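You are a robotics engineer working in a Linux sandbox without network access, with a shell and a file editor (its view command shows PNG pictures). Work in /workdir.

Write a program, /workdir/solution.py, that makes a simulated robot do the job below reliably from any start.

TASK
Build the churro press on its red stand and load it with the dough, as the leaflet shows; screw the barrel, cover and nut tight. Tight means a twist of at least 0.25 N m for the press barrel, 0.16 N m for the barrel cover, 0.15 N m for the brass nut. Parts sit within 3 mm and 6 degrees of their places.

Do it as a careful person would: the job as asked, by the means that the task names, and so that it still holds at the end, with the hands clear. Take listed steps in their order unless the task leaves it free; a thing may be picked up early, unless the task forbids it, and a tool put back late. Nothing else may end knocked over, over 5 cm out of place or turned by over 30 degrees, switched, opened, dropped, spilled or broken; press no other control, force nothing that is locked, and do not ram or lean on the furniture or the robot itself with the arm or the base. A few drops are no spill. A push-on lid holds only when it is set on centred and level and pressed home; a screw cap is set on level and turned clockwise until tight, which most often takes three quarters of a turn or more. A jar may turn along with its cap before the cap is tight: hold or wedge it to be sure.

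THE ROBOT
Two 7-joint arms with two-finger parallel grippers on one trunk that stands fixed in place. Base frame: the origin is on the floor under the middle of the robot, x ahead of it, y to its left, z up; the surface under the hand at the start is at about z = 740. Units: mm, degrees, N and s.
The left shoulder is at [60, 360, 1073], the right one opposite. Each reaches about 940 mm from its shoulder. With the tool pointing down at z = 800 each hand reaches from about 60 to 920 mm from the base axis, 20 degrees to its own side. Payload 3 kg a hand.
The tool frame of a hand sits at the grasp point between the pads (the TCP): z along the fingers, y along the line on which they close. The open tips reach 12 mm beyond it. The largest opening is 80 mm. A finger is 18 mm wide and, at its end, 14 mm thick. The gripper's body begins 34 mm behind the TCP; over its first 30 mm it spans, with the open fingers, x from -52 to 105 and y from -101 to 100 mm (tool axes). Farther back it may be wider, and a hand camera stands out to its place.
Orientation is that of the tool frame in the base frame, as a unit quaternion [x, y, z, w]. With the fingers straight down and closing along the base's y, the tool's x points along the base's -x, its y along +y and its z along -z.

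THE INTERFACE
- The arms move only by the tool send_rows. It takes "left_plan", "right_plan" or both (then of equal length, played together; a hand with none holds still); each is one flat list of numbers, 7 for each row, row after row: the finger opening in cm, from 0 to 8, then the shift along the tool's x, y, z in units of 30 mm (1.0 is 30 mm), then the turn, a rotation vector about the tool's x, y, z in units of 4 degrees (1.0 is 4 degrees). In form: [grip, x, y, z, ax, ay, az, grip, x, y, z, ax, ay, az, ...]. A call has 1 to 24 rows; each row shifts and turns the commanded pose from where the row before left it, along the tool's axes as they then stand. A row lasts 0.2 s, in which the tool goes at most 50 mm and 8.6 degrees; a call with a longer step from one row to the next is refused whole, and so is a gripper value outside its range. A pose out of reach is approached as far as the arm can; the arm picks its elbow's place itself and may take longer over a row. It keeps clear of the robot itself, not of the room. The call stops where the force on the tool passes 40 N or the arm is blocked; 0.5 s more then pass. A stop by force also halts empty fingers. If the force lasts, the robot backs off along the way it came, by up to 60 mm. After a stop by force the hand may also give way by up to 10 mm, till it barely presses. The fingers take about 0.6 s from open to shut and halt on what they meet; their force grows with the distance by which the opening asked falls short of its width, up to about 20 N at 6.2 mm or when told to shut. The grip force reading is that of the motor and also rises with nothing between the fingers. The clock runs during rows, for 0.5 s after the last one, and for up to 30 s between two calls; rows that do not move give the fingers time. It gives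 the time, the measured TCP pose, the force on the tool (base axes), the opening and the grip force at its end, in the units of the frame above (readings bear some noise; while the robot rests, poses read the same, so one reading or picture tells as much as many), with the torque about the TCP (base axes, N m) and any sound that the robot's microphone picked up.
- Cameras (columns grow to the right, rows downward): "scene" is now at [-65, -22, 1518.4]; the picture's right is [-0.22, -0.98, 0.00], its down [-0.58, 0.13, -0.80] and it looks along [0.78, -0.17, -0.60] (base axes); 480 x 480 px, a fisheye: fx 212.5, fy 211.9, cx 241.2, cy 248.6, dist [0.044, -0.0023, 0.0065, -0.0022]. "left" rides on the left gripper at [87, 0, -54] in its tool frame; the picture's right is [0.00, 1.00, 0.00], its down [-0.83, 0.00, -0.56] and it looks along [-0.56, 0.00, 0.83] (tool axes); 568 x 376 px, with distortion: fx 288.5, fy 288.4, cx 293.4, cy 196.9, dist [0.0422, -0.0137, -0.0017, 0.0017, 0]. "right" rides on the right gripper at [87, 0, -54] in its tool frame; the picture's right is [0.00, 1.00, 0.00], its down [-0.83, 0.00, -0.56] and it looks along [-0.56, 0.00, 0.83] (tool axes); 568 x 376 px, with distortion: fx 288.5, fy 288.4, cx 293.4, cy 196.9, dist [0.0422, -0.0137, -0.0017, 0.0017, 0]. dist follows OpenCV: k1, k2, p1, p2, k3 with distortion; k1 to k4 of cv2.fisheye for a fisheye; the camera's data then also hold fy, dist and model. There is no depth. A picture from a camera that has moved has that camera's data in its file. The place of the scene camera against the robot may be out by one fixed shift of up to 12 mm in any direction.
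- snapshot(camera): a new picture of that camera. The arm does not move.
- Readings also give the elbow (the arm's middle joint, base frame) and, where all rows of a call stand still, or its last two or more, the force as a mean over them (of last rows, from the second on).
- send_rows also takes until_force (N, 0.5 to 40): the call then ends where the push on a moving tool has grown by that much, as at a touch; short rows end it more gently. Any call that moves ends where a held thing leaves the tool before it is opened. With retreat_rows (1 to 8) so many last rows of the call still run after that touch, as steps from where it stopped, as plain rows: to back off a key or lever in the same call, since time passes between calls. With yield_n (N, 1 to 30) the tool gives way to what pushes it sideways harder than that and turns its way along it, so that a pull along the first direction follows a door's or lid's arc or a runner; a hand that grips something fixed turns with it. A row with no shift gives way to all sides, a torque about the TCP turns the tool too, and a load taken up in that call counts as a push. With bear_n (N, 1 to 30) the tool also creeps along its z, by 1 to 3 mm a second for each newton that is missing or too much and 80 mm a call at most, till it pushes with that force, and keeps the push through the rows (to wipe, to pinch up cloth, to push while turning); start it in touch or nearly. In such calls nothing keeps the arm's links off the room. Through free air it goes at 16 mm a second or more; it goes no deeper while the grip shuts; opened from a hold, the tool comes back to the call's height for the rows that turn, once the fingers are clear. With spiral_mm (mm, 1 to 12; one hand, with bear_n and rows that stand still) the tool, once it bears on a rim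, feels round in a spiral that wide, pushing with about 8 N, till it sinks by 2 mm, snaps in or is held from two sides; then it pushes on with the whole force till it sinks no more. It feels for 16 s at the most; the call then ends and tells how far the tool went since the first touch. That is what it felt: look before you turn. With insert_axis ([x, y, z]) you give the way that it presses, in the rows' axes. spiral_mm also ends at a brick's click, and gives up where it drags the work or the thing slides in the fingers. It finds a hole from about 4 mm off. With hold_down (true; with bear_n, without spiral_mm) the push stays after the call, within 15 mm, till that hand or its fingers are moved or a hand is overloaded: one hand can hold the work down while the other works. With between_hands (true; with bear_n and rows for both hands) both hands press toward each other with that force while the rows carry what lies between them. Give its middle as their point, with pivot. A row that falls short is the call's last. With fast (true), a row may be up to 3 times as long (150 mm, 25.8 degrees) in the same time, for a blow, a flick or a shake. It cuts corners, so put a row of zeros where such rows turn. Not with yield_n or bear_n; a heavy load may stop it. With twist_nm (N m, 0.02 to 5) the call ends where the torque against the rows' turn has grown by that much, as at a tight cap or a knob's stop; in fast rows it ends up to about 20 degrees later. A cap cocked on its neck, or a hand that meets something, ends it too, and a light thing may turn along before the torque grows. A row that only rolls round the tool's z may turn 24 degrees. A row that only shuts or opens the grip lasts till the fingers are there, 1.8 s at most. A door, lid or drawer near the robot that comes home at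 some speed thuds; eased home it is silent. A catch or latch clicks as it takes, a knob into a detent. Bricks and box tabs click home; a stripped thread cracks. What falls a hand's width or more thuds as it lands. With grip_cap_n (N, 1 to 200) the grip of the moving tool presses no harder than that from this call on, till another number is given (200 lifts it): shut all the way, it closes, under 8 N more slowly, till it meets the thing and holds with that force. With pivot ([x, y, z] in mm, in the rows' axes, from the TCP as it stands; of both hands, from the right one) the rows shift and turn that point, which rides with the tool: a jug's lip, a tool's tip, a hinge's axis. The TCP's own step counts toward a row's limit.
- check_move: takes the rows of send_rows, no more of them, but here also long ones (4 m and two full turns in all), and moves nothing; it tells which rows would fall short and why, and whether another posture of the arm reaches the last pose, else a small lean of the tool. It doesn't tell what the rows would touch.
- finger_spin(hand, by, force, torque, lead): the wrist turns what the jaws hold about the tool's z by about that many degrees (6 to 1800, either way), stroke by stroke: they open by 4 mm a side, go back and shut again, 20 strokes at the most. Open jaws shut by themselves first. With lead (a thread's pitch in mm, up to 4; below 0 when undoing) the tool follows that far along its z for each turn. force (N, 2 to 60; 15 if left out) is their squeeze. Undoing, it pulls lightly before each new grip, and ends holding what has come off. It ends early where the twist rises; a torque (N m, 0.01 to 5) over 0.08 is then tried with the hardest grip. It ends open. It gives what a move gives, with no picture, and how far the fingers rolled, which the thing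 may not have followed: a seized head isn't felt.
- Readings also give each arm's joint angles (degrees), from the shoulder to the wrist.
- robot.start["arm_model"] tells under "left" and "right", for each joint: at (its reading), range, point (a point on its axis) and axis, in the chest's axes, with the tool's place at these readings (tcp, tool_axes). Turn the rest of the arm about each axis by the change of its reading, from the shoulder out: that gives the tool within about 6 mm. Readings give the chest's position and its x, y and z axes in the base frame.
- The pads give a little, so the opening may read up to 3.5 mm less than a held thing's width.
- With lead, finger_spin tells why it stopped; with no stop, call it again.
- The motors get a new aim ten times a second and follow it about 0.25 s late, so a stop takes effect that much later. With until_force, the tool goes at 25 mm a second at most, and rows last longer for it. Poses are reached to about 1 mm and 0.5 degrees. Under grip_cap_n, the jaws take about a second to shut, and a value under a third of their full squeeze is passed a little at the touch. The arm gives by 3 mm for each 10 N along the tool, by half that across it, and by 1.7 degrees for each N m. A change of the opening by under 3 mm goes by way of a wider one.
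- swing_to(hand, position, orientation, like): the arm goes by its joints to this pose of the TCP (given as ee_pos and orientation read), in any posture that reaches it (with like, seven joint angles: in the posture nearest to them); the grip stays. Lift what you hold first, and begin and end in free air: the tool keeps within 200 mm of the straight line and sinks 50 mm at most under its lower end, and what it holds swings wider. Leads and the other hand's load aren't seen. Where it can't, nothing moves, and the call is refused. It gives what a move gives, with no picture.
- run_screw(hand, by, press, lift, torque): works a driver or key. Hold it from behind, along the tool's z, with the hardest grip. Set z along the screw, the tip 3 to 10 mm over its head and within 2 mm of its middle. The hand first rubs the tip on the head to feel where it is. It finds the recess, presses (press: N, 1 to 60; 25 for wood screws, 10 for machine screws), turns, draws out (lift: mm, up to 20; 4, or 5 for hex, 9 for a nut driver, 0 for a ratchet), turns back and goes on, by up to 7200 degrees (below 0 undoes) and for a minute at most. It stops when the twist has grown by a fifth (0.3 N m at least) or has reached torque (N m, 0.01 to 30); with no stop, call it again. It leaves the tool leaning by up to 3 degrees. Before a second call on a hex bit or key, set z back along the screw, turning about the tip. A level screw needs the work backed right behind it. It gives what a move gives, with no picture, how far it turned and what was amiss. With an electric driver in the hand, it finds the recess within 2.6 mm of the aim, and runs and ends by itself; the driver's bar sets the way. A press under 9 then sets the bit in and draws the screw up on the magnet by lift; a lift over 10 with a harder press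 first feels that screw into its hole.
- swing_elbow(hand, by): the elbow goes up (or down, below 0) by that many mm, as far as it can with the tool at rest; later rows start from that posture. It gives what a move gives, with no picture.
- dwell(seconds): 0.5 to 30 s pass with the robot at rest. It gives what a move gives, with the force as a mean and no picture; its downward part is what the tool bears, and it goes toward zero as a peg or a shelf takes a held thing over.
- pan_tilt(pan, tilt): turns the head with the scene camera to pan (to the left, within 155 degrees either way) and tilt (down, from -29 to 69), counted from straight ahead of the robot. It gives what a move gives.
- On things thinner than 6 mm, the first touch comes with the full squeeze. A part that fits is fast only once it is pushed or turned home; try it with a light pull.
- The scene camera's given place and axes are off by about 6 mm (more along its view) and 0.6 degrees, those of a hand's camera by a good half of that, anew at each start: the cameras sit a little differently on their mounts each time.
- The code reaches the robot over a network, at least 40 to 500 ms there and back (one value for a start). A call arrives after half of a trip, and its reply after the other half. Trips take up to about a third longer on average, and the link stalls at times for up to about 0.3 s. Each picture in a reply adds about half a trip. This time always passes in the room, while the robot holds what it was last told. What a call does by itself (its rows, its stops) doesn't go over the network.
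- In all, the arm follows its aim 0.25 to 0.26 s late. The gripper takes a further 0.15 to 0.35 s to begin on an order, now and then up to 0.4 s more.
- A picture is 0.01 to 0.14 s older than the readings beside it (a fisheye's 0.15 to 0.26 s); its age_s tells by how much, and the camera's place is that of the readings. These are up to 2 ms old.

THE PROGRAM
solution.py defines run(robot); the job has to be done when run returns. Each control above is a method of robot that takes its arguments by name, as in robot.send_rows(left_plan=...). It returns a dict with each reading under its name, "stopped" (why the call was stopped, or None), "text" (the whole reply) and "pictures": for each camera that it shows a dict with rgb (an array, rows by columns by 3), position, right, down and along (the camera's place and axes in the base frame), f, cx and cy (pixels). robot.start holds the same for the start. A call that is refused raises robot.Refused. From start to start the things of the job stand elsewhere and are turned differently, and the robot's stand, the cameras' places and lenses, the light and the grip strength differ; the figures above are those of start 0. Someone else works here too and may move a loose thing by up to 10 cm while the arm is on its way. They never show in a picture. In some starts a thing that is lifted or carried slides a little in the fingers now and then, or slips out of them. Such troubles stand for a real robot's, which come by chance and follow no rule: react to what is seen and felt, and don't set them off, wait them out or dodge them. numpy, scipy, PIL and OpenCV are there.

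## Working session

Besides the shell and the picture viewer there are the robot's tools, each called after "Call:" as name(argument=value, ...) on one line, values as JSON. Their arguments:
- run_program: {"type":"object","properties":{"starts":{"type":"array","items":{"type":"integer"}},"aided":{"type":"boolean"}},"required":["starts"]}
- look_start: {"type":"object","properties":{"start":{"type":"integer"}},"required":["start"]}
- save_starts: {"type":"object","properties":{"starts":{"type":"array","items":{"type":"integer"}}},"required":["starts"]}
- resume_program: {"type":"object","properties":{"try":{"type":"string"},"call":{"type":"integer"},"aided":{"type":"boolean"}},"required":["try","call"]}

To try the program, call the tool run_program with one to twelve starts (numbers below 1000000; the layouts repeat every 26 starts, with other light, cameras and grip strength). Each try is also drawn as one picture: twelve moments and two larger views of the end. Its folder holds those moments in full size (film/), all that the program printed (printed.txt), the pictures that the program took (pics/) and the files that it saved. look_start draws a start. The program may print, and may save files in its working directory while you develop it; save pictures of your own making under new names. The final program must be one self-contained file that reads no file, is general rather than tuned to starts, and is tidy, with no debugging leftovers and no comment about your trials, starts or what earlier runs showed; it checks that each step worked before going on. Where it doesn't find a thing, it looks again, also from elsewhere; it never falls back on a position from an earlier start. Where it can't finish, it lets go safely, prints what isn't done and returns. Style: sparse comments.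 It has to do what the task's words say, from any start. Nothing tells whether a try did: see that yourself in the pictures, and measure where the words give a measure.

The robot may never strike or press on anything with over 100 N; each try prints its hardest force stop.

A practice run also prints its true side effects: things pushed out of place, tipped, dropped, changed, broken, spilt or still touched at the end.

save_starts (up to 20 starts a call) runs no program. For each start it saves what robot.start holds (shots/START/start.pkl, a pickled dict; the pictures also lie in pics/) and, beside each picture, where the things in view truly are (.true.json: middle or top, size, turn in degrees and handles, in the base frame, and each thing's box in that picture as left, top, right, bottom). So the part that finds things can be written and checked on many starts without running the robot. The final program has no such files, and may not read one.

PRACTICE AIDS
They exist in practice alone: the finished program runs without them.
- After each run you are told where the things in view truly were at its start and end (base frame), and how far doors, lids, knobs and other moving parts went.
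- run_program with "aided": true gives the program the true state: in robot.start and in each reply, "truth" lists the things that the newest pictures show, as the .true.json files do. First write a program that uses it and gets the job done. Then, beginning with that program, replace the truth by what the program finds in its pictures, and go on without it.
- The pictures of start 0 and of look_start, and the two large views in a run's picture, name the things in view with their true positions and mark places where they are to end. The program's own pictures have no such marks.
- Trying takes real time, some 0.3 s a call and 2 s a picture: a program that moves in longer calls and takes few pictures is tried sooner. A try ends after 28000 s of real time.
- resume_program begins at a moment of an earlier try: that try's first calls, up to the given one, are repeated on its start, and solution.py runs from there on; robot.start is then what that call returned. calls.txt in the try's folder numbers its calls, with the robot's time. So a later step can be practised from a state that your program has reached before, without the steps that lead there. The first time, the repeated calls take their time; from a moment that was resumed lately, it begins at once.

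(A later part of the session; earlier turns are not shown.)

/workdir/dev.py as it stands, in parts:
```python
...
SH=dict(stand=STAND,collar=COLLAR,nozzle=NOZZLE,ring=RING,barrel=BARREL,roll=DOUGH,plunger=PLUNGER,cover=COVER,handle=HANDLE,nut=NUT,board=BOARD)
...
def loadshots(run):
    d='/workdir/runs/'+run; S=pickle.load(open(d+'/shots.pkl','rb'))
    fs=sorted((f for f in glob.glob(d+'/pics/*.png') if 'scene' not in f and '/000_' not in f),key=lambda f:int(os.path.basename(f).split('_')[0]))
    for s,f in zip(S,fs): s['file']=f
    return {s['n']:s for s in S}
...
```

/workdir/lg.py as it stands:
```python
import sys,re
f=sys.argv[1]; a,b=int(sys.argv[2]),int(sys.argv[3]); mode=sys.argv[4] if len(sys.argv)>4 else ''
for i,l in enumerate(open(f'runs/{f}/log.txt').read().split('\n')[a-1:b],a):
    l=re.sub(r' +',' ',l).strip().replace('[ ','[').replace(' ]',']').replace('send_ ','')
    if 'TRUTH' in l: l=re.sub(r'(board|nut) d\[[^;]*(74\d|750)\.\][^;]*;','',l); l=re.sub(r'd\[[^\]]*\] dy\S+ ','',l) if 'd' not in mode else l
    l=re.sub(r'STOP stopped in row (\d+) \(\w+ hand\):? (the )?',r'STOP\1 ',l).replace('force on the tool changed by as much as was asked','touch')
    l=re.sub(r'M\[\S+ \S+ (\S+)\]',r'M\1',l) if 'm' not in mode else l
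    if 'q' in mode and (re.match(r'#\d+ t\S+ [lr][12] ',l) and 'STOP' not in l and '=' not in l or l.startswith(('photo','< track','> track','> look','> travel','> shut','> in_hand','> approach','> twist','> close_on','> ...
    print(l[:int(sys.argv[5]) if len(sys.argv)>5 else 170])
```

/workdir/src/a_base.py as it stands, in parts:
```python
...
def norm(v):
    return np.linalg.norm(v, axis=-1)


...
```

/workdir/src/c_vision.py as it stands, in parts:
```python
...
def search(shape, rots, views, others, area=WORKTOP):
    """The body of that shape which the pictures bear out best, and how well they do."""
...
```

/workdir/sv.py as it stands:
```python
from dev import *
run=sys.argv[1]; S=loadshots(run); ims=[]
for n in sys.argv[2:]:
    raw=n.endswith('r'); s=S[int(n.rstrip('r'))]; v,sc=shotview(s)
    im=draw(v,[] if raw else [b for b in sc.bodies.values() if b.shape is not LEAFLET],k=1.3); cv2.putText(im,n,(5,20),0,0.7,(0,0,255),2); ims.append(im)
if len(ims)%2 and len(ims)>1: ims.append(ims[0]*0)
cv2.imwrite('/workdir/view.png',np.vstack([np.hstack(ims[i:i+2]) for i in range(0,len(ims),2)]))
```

```bash
cd /workdir && cat > t_moved.py <<'E'
from dev import *
for run in sys.argv[1:]:
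    S=loadshots(run); last={}; out=[]; heldlast=None
    for n,s in S.items():
        for t in s['truth']:
            k=t['name'].split()[-1]; c=np.array(t['centre'],float)
            sh=SH.get(k)
            if k in last and (norm(c-last[k][1])>4) and not (sh and (sh.name==s['held'] or sh.name in s['mounted'])):
                out.append(f"  {k}: #{last[k][0]} {last[k][1]} y{last[k][2]:.0f} t{last[k][3]:.0f} -> #{n} {c} y{t['yaw']:.0f} t{t['tilt']:.0f} held={s['held']}")
            last[k]=(n,c,t['yaw'],t['tilt'])
    print(run); print('\n'.join(o for o in out if not re.search(r'-> #\d+ \[[^\]]* (799|815|801|851|948|995)\.\]',o)))
E
sed -i '1a import re' t_moved.py; python t_moved.py 024_start{24,2,20,12,15,5}
```

```text
024_start24
  jar: #228 [1040. -400.  805.] y-98 t0 -> #228 [1040. -520.  795.] y-101 t0 held=None
  jar: #228 [1040. -520.  795.] y-101 t0 -> #247 [1040. -400.  805.] y-98 t0 held=None
  jar: #247 [1040. -400.  805.] y-98 t0 -> #247 [1040. -520.  795.] y-101 t0 held=None
024_start2
  jar: #201 [1040. -550.  805.] y-98 t0 -> #201 [1040. -670.  795.] y-101 t0 held=None
024_start20
  nozzle: #84 [471. 180. 782.] y-98 t0 -> #91 [471. 180. 747.] y-99 t0 held=None
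  plunger: #98 [370. 100. 843.] y1 t1 -> #108 [369. 100. 808.] y1 t0 held=None
  handle: #108 [834. -52. 747.] y-92 t0 -> #120 [763. -51. 747.] y-90 t0 held=None
024_start12
  barrel: #158 [368.  20. 821.] y153 t2 -> #165 [369.   4. 797.] y153 t0 held=None
  roll: #207 [886. 346. 761.] y-68 t90 -> #217 [536. 180. 762.] y16 t90 held=None
  roll: #255 [390.  20. 803.] y119 t180 -> #265 [390.  20. 769.] y119 t180 held=None
  cover: #333 [783.  99. 752.] y-152 t0 -> #341 [798.  91. 752.] y-150 t0 held=None
024_start15
  roll: #121 [491. 160. 808.] y-168 t15 -> #128 [475. 160. 769.] y-168 t0 held=None
  jar: #275 [1040. -350.  805.] y-98 t0 -> #275 [1040. -470.  795.] y-101 t0 held=None
024_start5
  jar: #27 [ 990. -400.  805.] y-98 t0 -> #27 [ 990. -520.  795.] y-101 t0 held=None
  jar: #27 [ 990. -520.  795.] y-101 t0 -> #157 [ 990. -400.  805.] y-98 t0 held=None
  jar: #296 [ 990. -400.  805.] y-98 t0 -> #296 [ 990. -520.  795.] y-101 t0 held=None
  jar: #296 [ 990. -520.  795.] y-101 t0 -> #312 [ 990. -400.  805.] y-98 t0 held=None
  jar: #312 [ 990. -400.  805.] y-98 t0 -> #312 [ 990. -520.  795.] y-101 t0 held=None
```

```bash
cd /workdir && cat > solution.py <<'E'
def run(robot):
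    t = [robot.start['time']]
    def go(tag, rows, **k):
        r = robot.send_rows(left_plan=rows, **k)
        print(tag, '%.2f' % (r['time'] - t[0]), r['left_opening'], end=' | ')
        t[0] = r['time']
    z = [0] * 6
    e = [1e-14, -2e-14, 1e-14, 1e-16, 0, 1e-16]
    for i in range(8):
        d = 0.1 if i % 2 else -0.1
        go('shut', [0] + z)
        go('open', [8] + z)
        go('shutE', [0] + e)
        go('open+mv', [8] + z + [8, 0, 0, d, 0, 0, 0])
        go('shut+mv', [0] + z + [0, 0, 0, d, 0, 0, 0])
        go('openE+mv', [8] + e + [8, 0, 0, d, 0, 0, 0])
        go('mv', [8, 0, 0, d, 0, 0, 0])
        go('4', [4] + z)
        go('5.3+mv', [5.3] + e + [5.3, 0, 0, d, 0, 0, 0])
        go('4', [4] + z)
        go('5.3', [5.3] + z)
        go('8', [8] + z)
        print()
E
```

```text
(no output)
```

Call:
run_program(starts=[5], aided=true)

```text
start 5: the program ran to its end; ended at 133 s after 96 calls; force stops 0; side effects: none; picture: runs/026_start5/film.png
truly, at the start (base frame, mm): press stand middle [752.0, 11.0, 772.0], turned -114.0 degrees; nozzle collar middle [563.0, 102.0, 753.0], turned -50.0 degrees; star nozzle middle [405.0, 120.0, 747.0], turned 24.0 degrees; sealing ring middle [678.0, 478.0, 743.0], turned 143.0 degrees; dough roll middle [478.0, 444.0, 769.0], turned 53.0 degrees; press plunger middle [771.0, -138.0, 808.0], turned 116.0 degrees; wooden handle middle [714.0, -285.0, 747.0], turned -59.0 degrees; press barrel middle [546.0, 293.0, 797.0], turned 64.0 degrees; barrel cover middle [512.0, -142.0, 752.0], turned 33.0 degrees; brass nut middle [656.0, -380.0, 750.0], turned 11.0 degrees; dough board middle [660.0, 320.0, 746.0], turned -90.0 degrees
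truly, at the end (base frame, mm): press stand middle [752.0, 11.0, 772.0], turned -114.0 degrees; nozzle collar middle [563.0, 102.0, 753.0], turned -50.0 degrees; star nozzle middle [405.0, 120.0, 747.0], turned 24.0 degrees; sealing ring middle [678.0, 478.0, 743.0], turned 143.0 degrees; dough roll middle [478.0, 444.0, 769.0], turned 53.0 degrees; press plunger middle [771.0, -138.0, 808.0], turned 116.0 degrees; wooden handle middle [714.0, -285.0, 747.0], turned -59.0 degrees; press barrel middle [546.0, 293.0, 797.0], turned 64.0 degrees; barrel cover middle [512.0, -142.0, 752.0], turned 33.0 degrees; brass nut middle [656.0, -380.0, 750.0], turned 11.0 degrees; dough board middle [660.0, 320.0, 746.0], turned -90.0 degrees
shut 1.20 0.0 | open 1.60 80.2 | shutE 1.30 0.3 | open+mv 1.60 80.1 | shut+mv 1.70 0.0 | openE+mv 1.60 79.5 | mv 0.80 79.5 | 4 1.10 39.5 | 5.3+mv 1.40 52.9 | 4 1.10 39.7 | 5.3 1.00 52.5 | 8 1.60 79.6 | 
shut 1.50 0.1 | open 1.60 79.7 | shutE 2.00 0.1 | open+mv 1.70 80.2 | shut+mv 1.80 0.0 | openE+mv 1.70 79.9 | mv 0.80 79.9 | 4 1.20 39.8 | 5.3+mv 1.30 52.5 | 4 1.20 39.5 | 5.3 1.20 52.8 | 8 1.10 79.8 | 
shut 1.80 0.2 | open 1.60 80.1 | shutE 1.50 0.1 | open+mv 1.80 80.0 | shut+mv 1.90 0.0 | openE+mv 1.60 79.8 | mv 0.80 79.8 | 4 1.10 39.8 | 5.3+mv 1.20 52.9 | 4 1.20 39.7 | 5.3 1.10 52.7 | 8 1.20 80.0 | 
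shut 1.40 0.0 | open 1.30 79.5 | shutE 1.40 0.0 | open+mv 1.60 79.5 | shut+mv 1.90 0.0 | openE+mv 1.60 79.6 | mv 0.80 79.6 | 4 1.10 39.7 | 5.3+mv 1.40 52.4 | 4 1.10 39.7 | 5.3 1.20 52.7 | 8 1.20 79.6 | 
shut 1.90 0.2 | open 1.70 79.7 | shutE 1.40 0.0 | open+mv 1.60 80.0 | shut+mv 1.70 0.0 | openE+mv 1.60 79.5 | mv 0.80 79.5 | 4 1.30 39.5 | 5.3+mv 1.20 52.6 | 4 1.10 39.4 | 5.3 1.20 52.7 | 8 1.20 79.7 | 
shut 1.50 0.0 | open 1.40 80.0 | shutE 1.80 0.4 | open+mv 1.50 80.4 | shut+mv 1.80 0.1 | openE+mv 1.60 79.6 | mv 0.70 79.6 | 4 1.20 39.5 | 5.3+mv 1.30 52.5 | 4 1.40 39.7 | 5.3 1.20 52.8 | 8 1.30 79.6 | 
shut 1.40 0.0 | open 1.50 80.0 | shutE 1.60 0.2 | open+mv 1.60 80.1 | shut+mv 1.90 0.0 | openE+mv 1.80 79.9 | mv 0.80 79.9 | 4 1.10 39.9 | 5.3+mv 1.40 53.2 | 4 1.20 39.8 | 5.3 1.10 53.0 | 8 1.20 79.8 | 
shut 1.80 0.1 | open 1.30 79.9 | shutE 1.80 0.0 | open+mv 1.80 79.5 | shut+mv 1.90 0.0 | openE+mv 1.60 79.5 | mv 0.70 79.5 | 4 1.40 39.8 | 5.3+mv 1.40 52.7 | 4 1.10 39.5 | 5.3 1.00 52.8 | 8 1.20 79.4 |
```

```bash
cd /workdir && grep -n "> step\|^ *! step" runs/024_start15/log.txt | cut -c1-100; L=$(grep -n "> step dough" runs/024_start15/log.txt | head -1 | cut -d: -f1); python lg.py 024_start15 $((L-6)) $((L+75)) d 220
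```

```text
135:> step nozzle collar
186:> step star nozzle
232:> step sealing ring
311:> step press barrel
399:> step dough
448:! step the right arm was held up: stopped in row 1 (right hand): the force on the tool passed it
452:> step dough
470:! step the dough is not where it was
631:> step dough
636:! step no hand can get at the dough
640:> step dough
645:! step no hand can get at the dough
649:> step dough
654:! step no hand can get at the dough
photo #175 left j [-4. 36. 49. 99. -30. 60. -103.]
> track_press
< track_press True
> confirm press barrel
< confirm True
TRUTH roll d[15. 0.1 0.] dy0 T[475. 160. 769.] y-168 t0; barrel d[0.6 -1.1 -0.] dy0 T[585. -36. 861.] y-142 t0; cover d[-0.6 -1.9 -0.] dy0 T[662. 110. 752.] y82 t0;
> step dough
> mount dough
> take dough
> approach dough
> travel left ([490. 160.1 832.] y-165.0 t0.0)
#176 t350.6 l12 ([486.7 157.8 833.6] y-164.1 t-0.1) F[0.2 0.4 0.1] M-0.03 w67.4
#177 t351.9 swing l ([490.5 160.5 832.3] y-164.9 t-0.3) F[-0.6 0.7 -0.1] M0.01 w67.4 j [-10. 17. 32. 142. -21. 25. -125.]
#178 t353.2 swing l ([489.9 160. 832.3] y-164.9 t-0.1) F[-0.1 0.4 -0.5] M-0.01 w67.4 j [12. 15. 12. 142. -8. 24. -134.]
> look left dough
photo #179 left j [12. 15. 12. 142. -8. 24. -134.]
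> track dough
< track True
TRUTH barrel d[0.6 -1.1 -0.] dy0 T[585. -36. 861.] y-142 t0; cover d[-0.6 -1.9 -0.] dy0 T[662. 110. 752.] y82 t0;
> travel right ([475.3 159. 832.] y0.0 t0.0)
#180 t359.1 l24 ([450.6 520.7 1100.] y0.0 t0.2) F[0.1 -0.2 0.2] M0.03 w67.4
#181 t363.5 r19 ([474.9 158.2 831.] y0.0 t0.2) F[-0.4 0.9 -0.3] M-0.04 w66.9
#182 t364.7 swing r ([475.4 158.9 832.3] y-0.1 t0.2) F[0.3 0.3 0.5] M-0.01 w66.9 j [43. 38. 9. 100. -8. 42. 56.]
> look right dough
photo #183 right j [43. 38. 9. 100. -8. 42. 56.]
> track dough
< track True
TRUTH barrel d[0.6 -1.1 -0.] dy0 T[585. -36. 861.] y-142 t0; cover d[-0.6 -1.9 -0.] dy0 T[662. 110. 752.] y82 t0;
< approach Move(0.3 right ([474.9 159.2 797.] y0.0 t0.0) o67 None)
> close_on Move(0.3 right ([474.9 159.2 797.] y0.0 t0.0) o67 None) <dough [474.9 159.2 769.] y-1 l0.0>
#184 t365.8 r1 ([474.5 158.6 831.8] y0.0 t0.1) F[-0.2 -0.2 0.3] M0.03 w66.9
#185 t368.0 r8 ([474.7 160. 797.6] y0.0 t0.1) F[1.6 -0.2 0.] M0.00 w66.9 until_force=7
> shut right <dough [474.9 159.2 769.] y-1 l0.0>
#186 t369.6 r1 ([474.7 160.1 797.7] y0.0 t0.1) F[0.8 -0.3 -0.1] M0.01 w41.6
#187 t371.2 r5 ([475.1 159.1 832.4] y0.0 t0.1) F[0.2 0.2 -0.8] M0.01 w41.6
< take right
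> insert right
> approach stand
> travel right ([585.4 -37.1 995.7] y0.0 t0.1)
#188 t375.3 r17 ([585.4 -37.8 995.6] y-0.0 t0.0) F[0. 0.4 -1.] M0.02 w41.6
> look right stand
photo #189 right j [26. 16. 6. 109. -2. 55. 33.]
> track_press
< track_press True
TRUTH barrel d[0.5 -0.8 -0.] dy0 T[585. -36. 861.] y-142 t0; cover d[-0.6 -1.9 -0.] dy0 T[662. 110. 752.] y82 t0;
< approach Move(0.2 right ([585.3 -36.8 932.7] y0.0 t0.1) o56 None)
> lower Move(0.2 right ([585.3 -36.8 932.7] y0.0 t0.1) o56 None)
#190 t376.3 r1 ([584.8 -36.6 985.1] y0.0 t0.1) F[0.2 0.4 -1.7] M0.00 w41.6
#191 t381.3 r22 ([584.4 -36.7 930.1] y0.0 t0.0) F[0.2 -1. 1.6] M-0.02 w41.6 until_force=4
< lower True
> let_go right 56 983
#192 t382.2 r6 ([584.4 -36.7 930.2] y-0.0 t0.0) F[-0.7 -0.3 2.5] M0.00 w47.6 STOP1 force on the tool passed its limit at 40 N (the readings are from after the
! let_go the right arm was held up: stopped in row 1 (right hand): the force on the tool passed its limit at 40 N (the readings are from after the stop); the commanded pose is now the measured one
! insert the right arm was held up: stopped in row 1 (right hand): the force on the tool passed its limit at 40 N (the readings are from after the stop); the commanded pose is now the measured one
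! mount the right arm was held up: stopped in row 1 (right hand): the force on the tool passed its limit at 40 N (the readings are from after the stop); the commanded pose is now the measured one
! step the right arm was held up: stopped in row 1 (right hand): the force on the tool passed its limit at 40 N (the readings are from after the stop); the commanded pose is now the measured one
> free_hands
> let_go right 60.6 958
#193 t383.4 r3 ([585.4 -36.9 957.] y-0.0 t0.0) F[0.5 1. -0.4] M0.00 w60.6
> step dough
> mount dough
> take dough
> approach dough
> travel right ([584.6 -36.7 964.4] y30.0 t0.0)
#194 t386.4 r8 ([584.2 -36.6 964.3] y30.0 t0.0) F[-0.4 -0.1 -0.4] M0.02 w66.5
> look right dough
photo #195 right j [23. 18. 9. 111. -4. 51. 4.]
> track dough
> find dough [] [[378.6 -242.8]
[790.8 169.4]] 0.5
< find False
< track False
! look the dough is not where it was
TRUTH barrel d[0.5 -0.8 -0.] dy0 T[585. -36. 861.] y-142 t0; cover d[-0.6 -1.9 -0.] dy0 T[662. 110. 752.] y82 t0;
! approach the dough is not where it was
! take the dough is not where it was
! mount the dough is not where it was
! step the dough is not where it was
> free_hands
> let_go right 79.5 958
#196 t388.9 r3 ([585. -36.4 969.2] y29.9 t0.0) F[0.6 0.1 -0.5] M0.03 w79.6
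> survey
```

```bash
cd /workdir && L=$(grep -n "> step star" runs/024_start12/log.txt | head -1 | cut -d: -f1); M=$(grep -n "> step sealing" runs/024_start12/log.txt | head -1 | cut -d: -f1); python lg.py 024_start12 $L $M qd 210
```

```text
> step star nozzle
> mount star nozzle
> take star nozzle
#64 t128.3 l15 ([443.8 519.2 1096.3] y0.2 t-0.1) F[0.1 -0.7 0.2] M0.06 w60.4
#65 t129.5 swing l ([449.9 519.8 1100.2] y0.2 t-0.1) F[0. 0.2 0.] M-0.03 w60.4 j [-16. -24. -6. 139. -2. 65. -20.]
#66 t133.8 r18 ([480.2 118.6 792.9] y0.0 t-0.1) F[-0.3 0.1 0.1] M0.01 w60.1
#67 t135.2 swing r ([477.6 116.5 792.8] y-0.0 t-0.0) F[-0.1 0.8 0.2] M0.01 w60.1 j [41. 39. 8. 107. -8. 35. 54.]
TRUTH collar d[-0.4 0.4 -0.] dy0 T[610. 23. 799.] y-92 t0; roll d[-1.4 -0.1 0.5] dy0 T[886. 346. 761.] y-68 t90;
< approach Move(0.3 right ([478.1 116. 757.5] y0.0 t0.0) o60 None)
#70 t138.9 r8 ([478. 116. 758.6] y0.0 t-0.0) F[0.1 -0.5 0.1] M0.00 w60.1 until_force=7
#72 t141.9 r5 ([478.7 116. 791.7] y-0.0 t-0.0) F[-0.7 -0.4 -0.6] M0.02 w35.0
< take right
> insert right
#73 t144.8 r10 ([611. 22.7 851.1] y0.0 t-0.0) F[0.7 0.6 -1.7] M0.00 w35.0
#74 t145.7 swing r ([609.3 23.8 851.] y0.0 t-0.0) F[0. 0.4 -1.1] M0.02 w35.0 j [29. 37. 6. 99. -6. 44. 38.]
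TRUTH collar d[-0.1 0.3 -0.] dy0 T[610. 23. 799.] y-92 t0; roll d[-1.4 -0.1 0.5] dy0 T[886. 346. 761.] y-68 t90;
< approach Move(0.2 right ([609.8 23.3 826.7] y0.0 t0.0) o49 None)
> lower Move(0.2 right ([609.8 23.3 826.7] y0.0 t0.0) o49 None)
#78 t150.7 r12 ([609.3 23.2 826.7] y-0.0 t-0.1) F[0.7 1. 0.7] M-0.03 w35.0 until_force=4 STOP11 touch; the commanded pose now
#79 t152.0 r4 ([609.5 23.6 826.8] y0.0 t-0.1) F[-0.8 0.8 -0.3] M0.00 w35.0 until_force=4 STOP3 touch; the commanded pose now l
< lower True
> let_go right 49 872
#80 t153.9 r6 ([609.6 24.5 871.4] y0.0 t-0.0) F[0.9 -0.2 0.2] M0.04 w49.3
> check right star nozzle
< confirm False
! check the star nozzle does not show in its place
TRUTH collar d[-0.1 0.3 -0.] dy0 T[610. 23. 799.] y-92 t0; roll d[-1.4 -0.1 0.5] dy0 T[886. 346. 761.] y-68 t90;
! insert the star nozzle does not show in its place
! mount the star nozzle does not show in its place
! step the star nozzle does not show in its place
> free_hands
> let_go right 62.3 852
#82 t156.0 r3 ([608.7 23.3 876.3] y-0.0 t-0.1) F[0.4 0.4 0.] M0.03 w62.1
> step star nozzle
> mount star nozzle
> take star nozzle
#83 t158.7 r5 ([607.8 23.7 861.] y15.2 t0.2) F[0.3 0.2 0.] M0.00 w60.2
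#84 t159.6 swing r ([609. 23.4 860.8] y15.2 t0.2) F[0. 0.4 -0.6] M0.01 w60.2 j [28. 36. 7. 99. -6. 46. 24.]
TRUTH collar d[-0.1 0.3 -0.] dy0 T[610. 23. 799.] y-92 t0; roll d[-1.4 -0.1 0.5] dy0 T[886. 346. 761.] y-68 t90;
< approach Move(0.9 right ([609.9 23.4 825.9] y15.0 t0.0) o60 None)
#87 t163.4 r8 ([609.7 23.9 826.4] y15.2 t0.2) F[-0.6 0.3 0.4] M0.00 w60.2 until_force=7
#89 t167.1 r5 ([609.9 23. 859.9] y15.2 t-0.0) F[-0.1 -0.5 -1.8] M-0.01 w35.4
< take right
> insert right
#90 t168.9 r5 ([609.7 23.5 849.4] y-0.0 t-2.2) F[-0.4 1.1 -0.9] M-0.01 w35.4
TRUTH collar d[-0.1 -0.7 -0.] dy0 T[610. 24. 799.] y-92 t0; nozzle d[0.3 0.5 0.5] dy0 T[610. 23. 838.] y-135 t2; roll d[-1.4 -0.1 0.5] dy0 T[886. 346. 761.] y-68 t90;
< approach Move(0.3 right ([609.4 23.3 825.9] y0.0 t-2.2) o49 None)
> lower Move(0.3 right ([609.4 23.3 825.9] y0.0 t-2.2) o49 None)
#93 t173.2 r12 ([610.3 23.8 826.4] y-0.0 t-2.2) F[0.6 -0.6 -1.] M-0.01 w35.4 until_force=4 STOP11 touch; the commanded pose now
#94 t174.6 r4 ([609.1 23.5 826.4] y0.0 t-2.2) F[-0.7 0.7 -0.4] M0.02 w35.4 until_force=4 STOP3 touch; the commanded pose now l
#95 t175.7 r4 ([609.6 24. 826.5] y0.0 t-2.1) F[-0.5 -1.1 0.5] M0.00 w35.4 until_force=4 STOP2 touch; the commanded pose now l
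< lower True
> let_go right 49 872
#96 t177.6 r6 ([608.2 24.6 871.7] y0.1 t-2.2) F[0.5 -0.1 0.5] M-0.03 w49.5
> check right star nozzle
< confirm False
! check the star nozzle does not show in its place
TRUTH collar d[-0.1 -0.6 -0.] dy0 T[610. 24. 799.] y-92 t0; roll d[-1.4 -0.1 0.5] dy0 T[886. 346. 761.] y-68 t90;
! insert the star nozzle does not show in its place
! mount the star nozzle does not show in its place
! step the star nozzle does not show in its place
> free_hands
> let_go right 62.5 852
#98 t179.6 r3 ([608.4 24.1 878.] y-0.0 t-2.2) F[0.1 -0.1 0.3] M0.01 w62.3
> step star nozzle
> mount star nozzle
> take star nozzle
#99 t184.4 r16 ([448.1 -522.1 1100.7] y0.2 t-0.1) F[-0.3 -0.4 0.] M0.01 w62.3
#100 t185.8 swing r ([450.1 -519.9 1100.1] y0.2 t-0.1) F[0.4 0.5 -0.5] M0.01 w62.3 j [-16. -23. -5. 139. -2. 65. -20.]
#101 t189.5 l15 ([611.4 24.7 860.1] y30.1 t-0.1) F[0.4 -0.9 -0.3] M0.00 w60.4
#102 t190.7 swing l ([609.8 24. 860.3] y30.0 t-0.0) F[0.6 -1. 0.4] M-0.01 w60.4 j [26. 32. 6. 106. -5. 42. 65.]
TRUTH collar d[-0.1 -0.6 -0.] dy0 T[610. 24. 799.] y-92 t0; roll d[-1.4 -0.1 0.5] dy0 T[886. 346. 761.] y-68 t90;
< approach Move(0.9 left ([609.5 23.7 825.4] y30.0 t0.0) o60 None)
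#105 t194.5 l8 ([608.8 23.4 825.7] y30.0 t-0.1) F[-0.5 0.7 0.3] M-0.05 w60.4 until_force=7
#107 t198.0 l5 ([608.9 21.9 860.2] y30.1 t-0.0) F[-0.7 -0.3 -1.7] M0.02 w35.1
< take left
> insert left
#108 t199.5 l4 ([608.7 22.8 850.2] y20.0 t-2.3) F[-0.5 -1. -0.1] M-0.02 w35.1
TRUTH collar d[-0.3 -0.5 -0.] dy0 T[610. 24. 799.] y-92 t0; nozzle d[0.8 0.2 -0.6] dy0 T[609. 23. 840.] y-145 t2; roll d[-1.4 -0.1 0.5] dy0 T[886. 346. 761.] y-68 t90;
< approach Move(0.4 left ([608.6 23.1 825.8] y20.0 t-2.2) o49 None)
> lower Move(0.4 left ([608.6 23.1 825.8] y20.0 t-2.2) o49 None)
#111 t203.5 l12 ([608.7 22.8 827.9] y20.0 t-2.3) F[0.1 0.2 -1.8] M-0.02 w35.1 until_force=4 STOP10 touch; the commanded pose now l
#112 t204.7 l6 ([608.7 22.9 827.5] y20.0 t-2.3) F[0.2 1. -0.4] M-0.01 w35.1 until_force=4 STOP2 touch; the commanded pose now li
> wiggle
#113 t210.2 l24 ([608.5 22.8 828.4] y20.0 t-1.9) F[0.5 0. -0.8] M0.03 w35.1
#114 t211.8 l5 ([609.3 23.5 825.7] y20.0 t-1.9) F[0.4 -0.5 1.3] M0.00 w34.9 until_force=4 STOP5 touch; the commanded pose now li
#115 t213.4 l4 ([609.2 23.5 825.6] y20.0 t-2.5) F[0.4 0.7 0.6] M-0.01 w34.9 until_force=4 STOP4 touch; the commanded pose now li
< lower True
> let_go left 49 872
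#116 t215.3 l6 ([608.2 24.2 871.3] y20.0 t-2.5) F[-0.3 0.3 0.6] M-0.03 w48.8
> check left star nozzle
< confirm True
TRUTH collar d[-0.3 -0.3 -0.] dy0 T[610. 24. 799.] y-92 t0; roll d[-1.4 -0.1 0.5] dy0 T[886. 346. 761.] y-68 t90;
> step sealing ring
```

```bash
cd /workdir && cat t_noz.py; export OMP_NUM_THREADS=1 OPENBLAS_NUM_THREADS=1; python t_noz.py 024_start{24,2,20,12,15,5} 2>&1 | tail -30; python sv.py 024_start12 81r 81 97r 117r
```

```text
from dev import *
for run in sys.argv[1:]:
    S=loadshots(run)
    for n,s in S.items():
        T={t['name'].split()[-1]:t for t in s['truth']}
        if s['held'] or 'nozzle' not in T or not 805<T['nozzle']['centre'][2]<825 or 'press barrel' in s['mounted']: continue
        v,sc=shotview(s)
        if norm(v.tool.pos[:2]-sc.on_axis(0)[:2])>30: continue
        sc.bodies[NOZZLE]=sc.seated(NOZZLE)
        if 'ring' in T and T['ring']['centre'][2]>790: sc.bodies[RING]=sc.seated(RING)
        col=refined(sc.bodies[COLLAR],[v],sc.others(COLLAR),rough=(),fine=(5,3,2,2))
        sc.bodies[COLLAR]=col
        nz=Body(NOZZLE,Frame(vec(col.frame.pos[:2],808),np.eye(3)))
        flat=refined(nz,[v],sc.others(NOZZLE),rough=(12,8,5))
        free=refined(flat,[v],sc.others(NOZZLE),vec(5,5,1.5,8,8,0.01),rough=(6,4))
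        print(run,n,'true',np.array(T['nozzle']['centre'])-T['collar']['centre']-[0,0,16],T['nozzle']['tilt'],'flat',flat.middle-nz.middle,'%.2f'%likeness(flat,[v],sc.others(NOZZLE)),'free',free.middle-nz.middle,'%.1f %.2f'%(free.frame.lean,likeness(free,[v],sc.others(NOZZLE))))
024_start24 77 true [-1. -1.  0.] 0 flat [-0.14 -0.48  0.  ] 0.68 free [-0.27 -0.78 -0.18] 1.1 0.69
024_start24 90 true [-1. -1.  0.] 0 flat [-0.09 -0.47  0.  ] 0.67 free [-0.25 -0.83 -0.25] 1.1 0.69
024_start2 107 true [-1.  1.  0.] 0 flat [-0.74  0.49  0.  ] 0.75 free [-0.5   0.57  0.07] 1.6 0.74
024_start2 123 true [0. 0. 0.] 0 flat [-0.6   0.48  0.  ] 0.72 free [-0.29  0.62 -0.06] 1.6 0.72
024_start20 147 true [-1.  0.  0.] 0 flat [-0.57  0.47  0.  ] 0.70 free [-0.58  0.33 -0.02] 1.1 0.72
024_start20 162 true [-1.  0.  0.] 0 flat [-0.54  0.39  0.  ] 0.69 free [-0.6   0.12 -0.12] 1.2 0.71
024_start12 81 true [-1.  1.  0.] 0 flat [-0.47  0.94  0.  ] 0.71 free [-0.66  0.8   0.19] 1.5 0.72
024_start12 85 true [-1.  1.  0.] 0 flat [-0.56  0.47  0.  ] 0.70 free [-0.64  0.46  0.18] 0.9 0.68
024_start12 97 true [-1.  0.  0.] 0 flat [-0.53 -0.08  0.  ] 0.66 free [ 0.01  0.1  -0.17] 2.9 0.68
024_start12 103 true [-1.  0.  0.] 0 flat [-0.73 -0.55  0.  ] 0.68 free [-0.74 -0.56  0.1 ] 0.6 0.68
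024_start12 117 true [0. 0. 0.] 0 flat [-0.75 -0.35  0.  ] 0.68 free [-0.96 -0.41  0.27] 0.3 0.68
024_start12 132 true [0. 0. 0.] 0 flat [ 0.26 -0.66  0.  ] 0.69 free [ 0.24 -0.71  0.1 ] 0.4 0.69
024_start15 111 true [-1. -1.  0.] 0 flat [-0.43 -0.39  0.  ] 0.69 free [-0.54 -0.3   0.12] 0.4 0.68
024_start15 140 true [-1. -1.  0.] 0 flat [-0.24 -0.4   0.  ] 0.69 free [ 0.81 -0.51 -0.4 ] 2.8 0.69
024_start5 85 true [1. 0. 0.] 0 flat [ 0.48 -0.18  0.  ] 0.69 free [ 0.52 -0.1   0.11] 0.8 0.68
024_start5 99 true [1. 0. 0.] 0 flat [ 0.41 -0.45  0.  ] 0.72 free [ 0.81 -0.27 -0.31] 1.0 0.73
```

View /workdir/view.png

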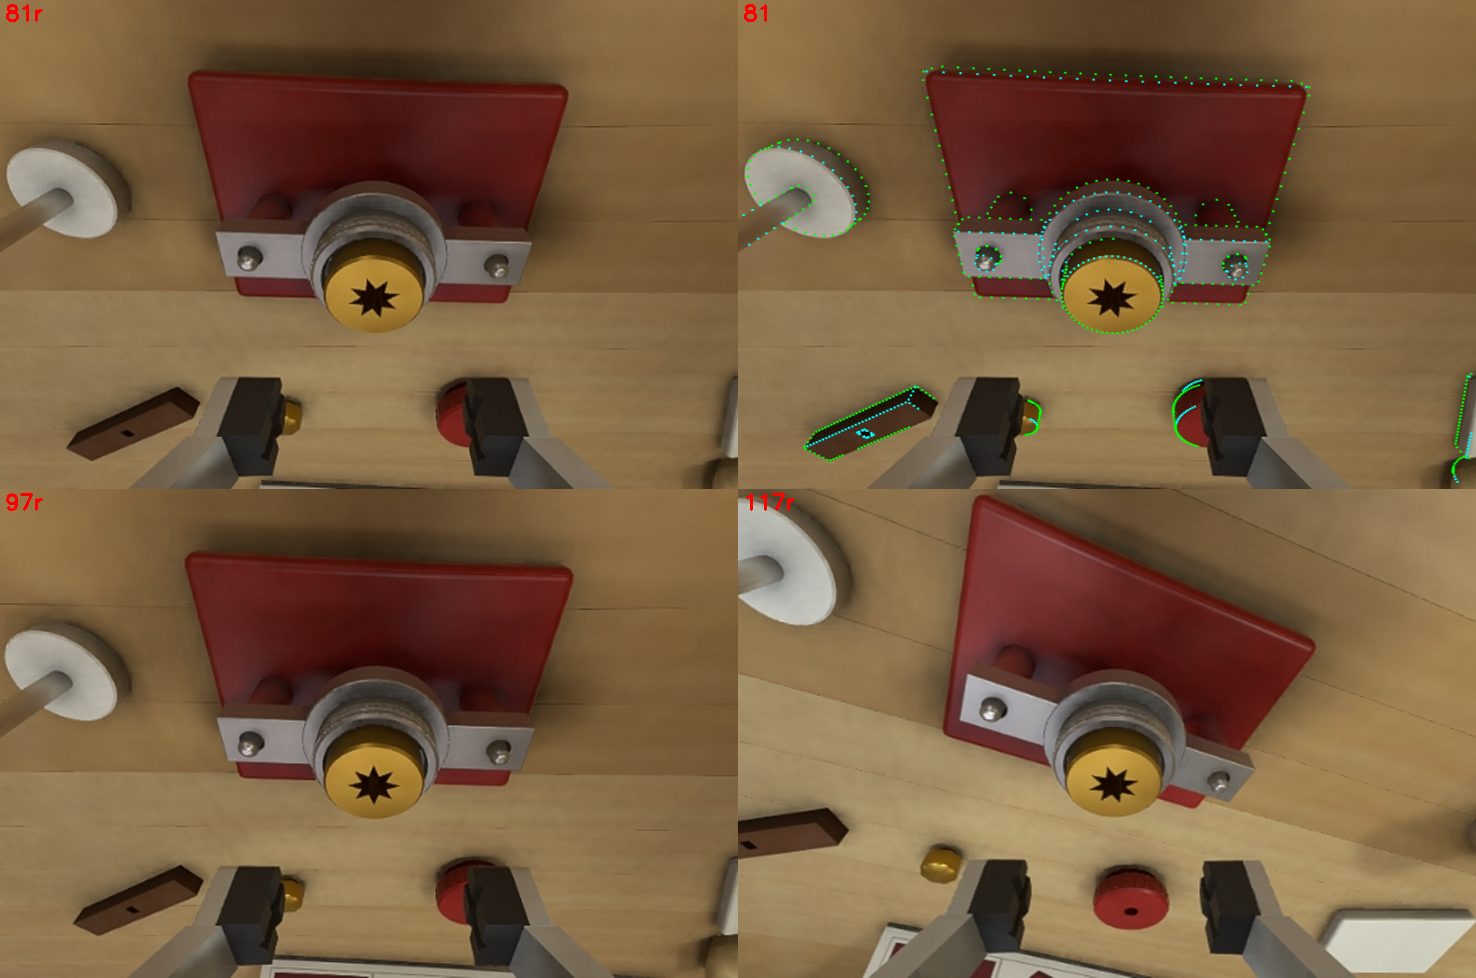

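```bash
cd /workdir && export OMP_NUM_THREADS=1 OPENBLAS_NUM_THREADS=1; python t_noz.py 021_start{1,2,24} 022_start24 023_start24 2>&1 | tail -30;  L=$(grep -n "> step press barrel" runs/024_start12/log.txt | head -1 | cut -d: -f1); M=$(grep -n "> step dough" runs/024_start12/log.txt | head -1 | cut -d: -f1); python lg.py 024_start12 $L $M qdm 200 | grep -v swing
```

```text
021_start1 313 true [-3. -1.  2.] 9 flat [-2.61 -0.78  0.  ] 0.72 free [-2.26 -0.86  0.76] 6.4 0.71
021_start1 323 true [-3. -1.  2.] 9 flat [-2.62 -0.58  0.  ] 0.72 free [-2.27 -0.77  1.04] 6.6 0.72
021_start1 362 true [0. 0. 0.] 0 flat [-0.41  0.14  0.  ] 0.69 free [-0.47  0.14  0.17] 0.7 0.69
021_start1 410 true [0. 0. 0.] 0 flat [-0.1  -0.06  0.  ] 0.70 free [-0.13 -0.03  0.14] 0.7 0.69
021_start2 169 true [-1.  0.  0.] 0 flat [-0.6  -0.57  0.  ] 0.74 free [-0.45 -0.63  0.31] 1.3 0.73
021_start2 214 true [-1. -1.  0.] 0 flat [-0.46 -0.71  0.  ] 0.75 free [-0.3  -0.68  0.21] 1.3 0.74
021_start24 129 true [1. 2. 2.] 7 flat [0.69 1.28 0.  ] 0.73 free [0.48 1.04 0.53] 4.9 0.73
021_start24 170 true [0. 0. 0.] 0 flat [-0.31 -0.17  0.  ] 0.71 free [-0.4  -0.35 -0.11] 1.0 0.72
Traceback (most recent call last):
  File "/workdir/t_noz.py", line 3, in <module>
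    S=loadshots(run)
  File "/workdir/dev.py", line 61, in loadshots
    d='/workdir/runs/'+run; S=pickle.load(open(d+'/shots.pkl','rb'))
                                          ~~~~^^^^^^^^^^^^^^^^^^^^^
FileNotFoundError: [Errno 2] No such file or directory: '/workdir/runs/022_start24/shots.pkl'
> step press barrel
> make_room
> mount press barrel
> take press barrel
#133 t246.8 l10 ([615.9 318.8 879.1] y44.9 t-0.2) F[-0.4 0.2 -0.1] M[-0.03 -0.01 -0.01] w80.3
TRUTH ring d[0.6 -0. -0.] dy0 T[609. 24. 801.] y108 t0; roll d[-1.4 -0.1 0.5] dy0 T[886. 346. 761.] y-68 t90;
< approach Move(0.1 left ([616.6 319.1 829.] y45.0 t0.0) o80 None)
#137 t252.1 l11 ([616.1 320.7 828.9] y44.9 t-0.2) F[1. -0.7 0.2] M[-0.01 0.03 0.03] w80.3 until_force=7
#139 t255.7 l6 ([617.3 318.4 877.8] y44.9 t-0.0) F[-0.1 -0.3 -1.5] M[-0.02 0.02 0.02] w57.7
< take left
> insert left
#140 t259.3 l14 ([608.5 24. 930.6] y59.7 t0.2) F[0.3 1. -1.7] M[-0.03 0.01 0.04] w57.7
TRUTH ring d[0.6 0.1 -0.] dy0 T[609. 24. 801.] y108 t0; roll d[-1.4 -0.1 0.5] dy0 T[886. 346. 761.] y-68 t90; barrel d[-0.4 0.1 11.6] dy0 T[610. 24. 887.] y-147 t0;
< approach Move(0.3 left ([609.9 24.6 899.1] y60.0 t-0.0) o71 -220)
> lower Move(0.3 left ([609.9 24.6 899.1] y60.0 t-0.0) o71 -220)
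#144 t263.5 l15 ([609.6 24.5 910.3] y59.8 t-0.0) F[0.6 -0.5 -2.6] M[0.02 -0.06 -0.02] w57.7 until_force=4 STOP6 touch; the commanded pose now li
#145 t264.6 l11 ([609.7 24.6 910.3] y59.8 t0.1) F[0.7 -0.4 -2.5] M[-0.01 0.01 0.01] w57.7 until_force=4 STOP3 touch; the commanded pose now li
#146 t281.9 l4 ([609.1 24. 910.2] y59.9 t-0.0) F[0.1 -1.4 3.7] M[-0.20 0.07 -0.01] w57.7 bear_n=6 spiral_mm=3.5 the left tool went since the first touch: [-1.3, -0.7, -0.1]
< lower False
#147 t283.4 l4 ([608.8 25.5 929.] y59.3 t-0.4) F[0. 0.3 -2.1] M[0.00 0.02 0.01] w57.7
TRUTH ring d[0.6 0.1 -0.] dy0 T[609. 24. 801.] y109 t0; roll d[-1.4 -0.1 0.5] dy0 T[886. 346. 761.] y-68 t90; barrel d[-0.7 -0.1 11.1] dy0 T[610. 24. 888.] y-147 t0;
< approach Move(0.3 left ([609.9 24.6 899.1] y60.0 t-0.0) o71 -220)
> lower Move(0.3 left ([609.9 24.6 899.1] y60.0 t-0.0) o71 -220)
#152 t288.3 l15 ([609.6 24.4 910.3] y60.0 t0.1) F[0.5 -0.7 -3.1] M[-0.02 -0.02 -0.02] w57.7 until_force=4 STOP5 touch; the commanded pose now li
#153 t289.4 l11 ([609.6 24.5 910.3] y60.0 t0.1) F[-0.1 0.2 -2.5] M[-0.03 0.00 0.01] w57.7 until_force=4 STOP3 touch; the commanded pose now li
#154 t306.7 l4 ([609.3 25.5 910.1] y59.1 t0.0) F[-1.2 -10.9 4.4] M[-0.05 0.25 0.03] w57.7 bear_n=6 spiral_mm=3.5 the left tool went since the first touch: [-0.6, 0.8, 0.1]
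< lower False
#155 t308.2 l4 ([611.5 30.7 927.5] y59.6 t-0.2) F[0.5 -0.6 -2.1] M[0.04 0.01 0.01] w57.7
! insert the press barrel does not go into its place
! mount the press barrel does not go into its place
! step the press barrel does not go into its place
> free_hands
> put_down left
#156 t311.3 l12 ([369.8 25.1 861.7] y0.3 t-0.0) F[0. -0.6 -1.8] M[0.00 -0.01 0.00] w57.7
TRUTH ring d[0.6 0.1 -0.] dy0 T[609. 24. 801.] y109 t0; roll d[-1.4 -0.1 0.5] dy0 T[886. 346. 761.] y-68 t90; barrel d[1.8 0.2 11.] dy0 T[368. 20. 821.] y153 t2;
< approach Move(-0.1 left ([370.6 20. 829.1] y0.0 t-0.0) o71 None)
#160 t315.9 l14 ([371.3 21.5 841.] y-0.1 t0.0) F[0. 0.1 -1.7] M[-0.02 0.02 -0.03] w57.7 until_force=4 STOP8 touch; the commanded pose now li
#161 t317.0 l8 ([371.1 21.1 841.1] y-0.1 t0.0) F[-0.3 0.1 -3.] M[0.01 0.01 0.01] w57.7 until_force=4 STOP2 touch; the commanded pose now li
> let_go left 70.7 896
#162 t319.1 l6 ([370.1 20.7 895.7] y-0.1 t0.0) F[0.3 -0.5 -0.1] M[0.02 0.00 0.02] w70.9
> step press barrel
> make_room
> mount press barrel
> take press barrel
#163 t324.3 l17 ([369.8 19.6 878.3] y-104.9 t0.0) F[-0.3 -1.1 1.6] M[0.03 -0.01 0.01] w79.7
TRUTH ring d[0.6 0.1 -0.] dy0 T[609. 24. 801.] y109 t0; roll d[-1.4 -0.1 0.5] dy0 T[886. 346. 761.] y-68 t90;
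#166 t327.2 l3 ([367.1 3.6 876.5] y-105.0 t0.0) F[-0.3 0.7 0.5] M[0.02 -0.01 -0.01] w79.7
TRUTH ring d[0.6 0.1 -0.] dy0 T[609. 24. 801.] y109 t0; roll d[-1.4 -0.1 0.5] dy0 T[886. 346. 761.] y-68 t90;
< approach Move(0.2 left ([368.5 4.3 829.] y-105.0 t0.0) o80 None)
#170 t332.4 l11 ([368.8 3.5 827.9] y-104.9 t0.0) F[-0.4 0.2 0.1] M[-0.01 0.01 -0.01] w79.7 until_force=7
#172 t336.4 l6 ([368.3 5.1 878.] y-104.9 t0.0) F[-0.1 0.8 -2.2] M[0.03 -0.05 0.02] w57.0
< take left
> insert left
#173 t342.1 l24 ([608.3 24.2 953.2] y60.0 t0.3) F[1. 0.5 -2.9] M[0.02 -0.02 -0.03] w57.0
TRUTH ring d[0.6 0.2 -0.] dy0 T[609. 24. 801.] y109 t0; roll d[-1.4 -0.1 0.5] dy0 T[886. 346. 761.] y-68 t90;
< approach Move(0.3 left ([609.7 24.2 898.] y60.0 t0.0) o71 -220)
> lower Move(0.3 left ([609.7 24.2 898.] y60.0 t0.0) o71 -220)
#178 t349.4 l15 ([609.7 24.1 897.9] y59.9 t-0.0) F[1. 0. -3.8] M[0.06 -0.06 0.03] w56.7 until_force=4 STOP14 touch; the commanded pose now l
#179 t350.6 l4 ([609.9 24.1 897.9] y59.9 t0.1) F[0.2 0.6 -2.4] M[0.11 0.05 -0.01] w56.7 until_force=4 STOP2 touch; the commanded pose now li
< lower True
> stroke left press barrel -220
#181 t357.0 l24 ([609.2 23.9 897.3] y-106.4 t0.0) F[0.5 0.7 2.2] M[0.03 0.05 0.07] w56.7 twist_nm=0.332
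#182 t361.1 l17 ([608.7 24.2 896.5] y-220.1 t0.2) F[0.1 -1.2 -4.7] M[-0.05 -0.05 0.04] w56.7 twist_nm=0.332
< stroke False
> tighten press barrel
> screw press barrel 1.8e+03
> grip_to_turn press barrel 30
> regrip Move(0.3 left ([609.6 24.2 895.6] y60.0 t-0.0) o71 -220) press barrel
#183 t366.0 l17 ([609.2 23.7 896.8] y60.0 t0.1) F[-0.6 0.2 -0.5] M[-0.03 -0.01 0.01] w70.8
< grip_to_turn Move(0.3 left ([609.6 24.2 895.6] y60.0 t-0.0) o71 -220)
> stroke left press barrel -220
#186 t374.5 l24 ([609.4 24.1 894.9] y-106.7 t-0.0) F[-0.1 -1. 4.4] M[0.05 0.14 0.05] w57.9 twist_nm=0.332
#187 t378.6 l17 ([609.4 24.4 894.4] y-220.1 t0.1) F[1.6 -2.9 -0.4] M[-0.05 -0.11 -0.02] w57.9 twist_nm=0.332
< stroke False
> regrip Move(0.3 left ([609.6 24.2 895.6] y60.0 t-0.0) o71 -220) press barrel
#188 t383.0 l17 ([610. 24.2 897.7] y60.3 t-0.0) F[-0.4 -0.6 1.] M[0.03 0.06 0.04] w71.0
> stroke left press barrel -220
#191 t391.2 l24 ([610.9 23.8 894.5] y-106.5 t-0.0) F[-3.2 2.5 3.2] M[0.00 0.21 0.00] w57.4 twist_nm=0.332
#192 t395.3 l17 ([609.3 24.3 894.] y-220.1 t0.2) F[2.7 -0.6 0.8] M[0.00 -0.21 0.01] w57.4 twist_nm=0.332
< stroke False
> regrip Move(0.3 left ([609.6 24.2 895.6] y60.0 t-0.0) o71 -220) press barrel
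#193 t399.7 l17 ([609.9 23.6 897.] y60.0 t0.1) F[-0.3 0. -0.2] M[0.01 -0.03 0.01] w70.8
> stroke left press barrel -220
#196 t408.0 l24 ([610.1 23.8 894.8] y-106.7 t0.1) F[1.9 0.8 4.1] M[0.02 -0.18 -0.03] w57.8 twist_nm=0.332
#197 t411.1 l17 ([609.9 23.9 894.4] y-185.5 t0.2) F[1.1 0.6 0.7] M[-0.04 -0.06 -0.31] w57.8 twist_nm=0.332 STOP13 torque grew by the amount asked; the commanded pose is now the measured one
> wind_up left 0.39 -220
< wind_up True
< stroke True
< screw [left True]
> clear_press
> let_go left 70.3 958
#202 t417.0 l7 ([608.2 23.4 958.2] y-192.4 t0.0) F[0.2 -0.3 -0.3] M[-0.03 0.00 0.01] w70.6
> check left press barrel
< confirm True
TRUTH roll d[-1.4 -0.1 0.5] dy0 T[886. 346. 761.] y-68 t90; barrel d[-0.5 0.3 -0.] dy0 T[610. 24. 861.] y-50 t0;
> step dough
```

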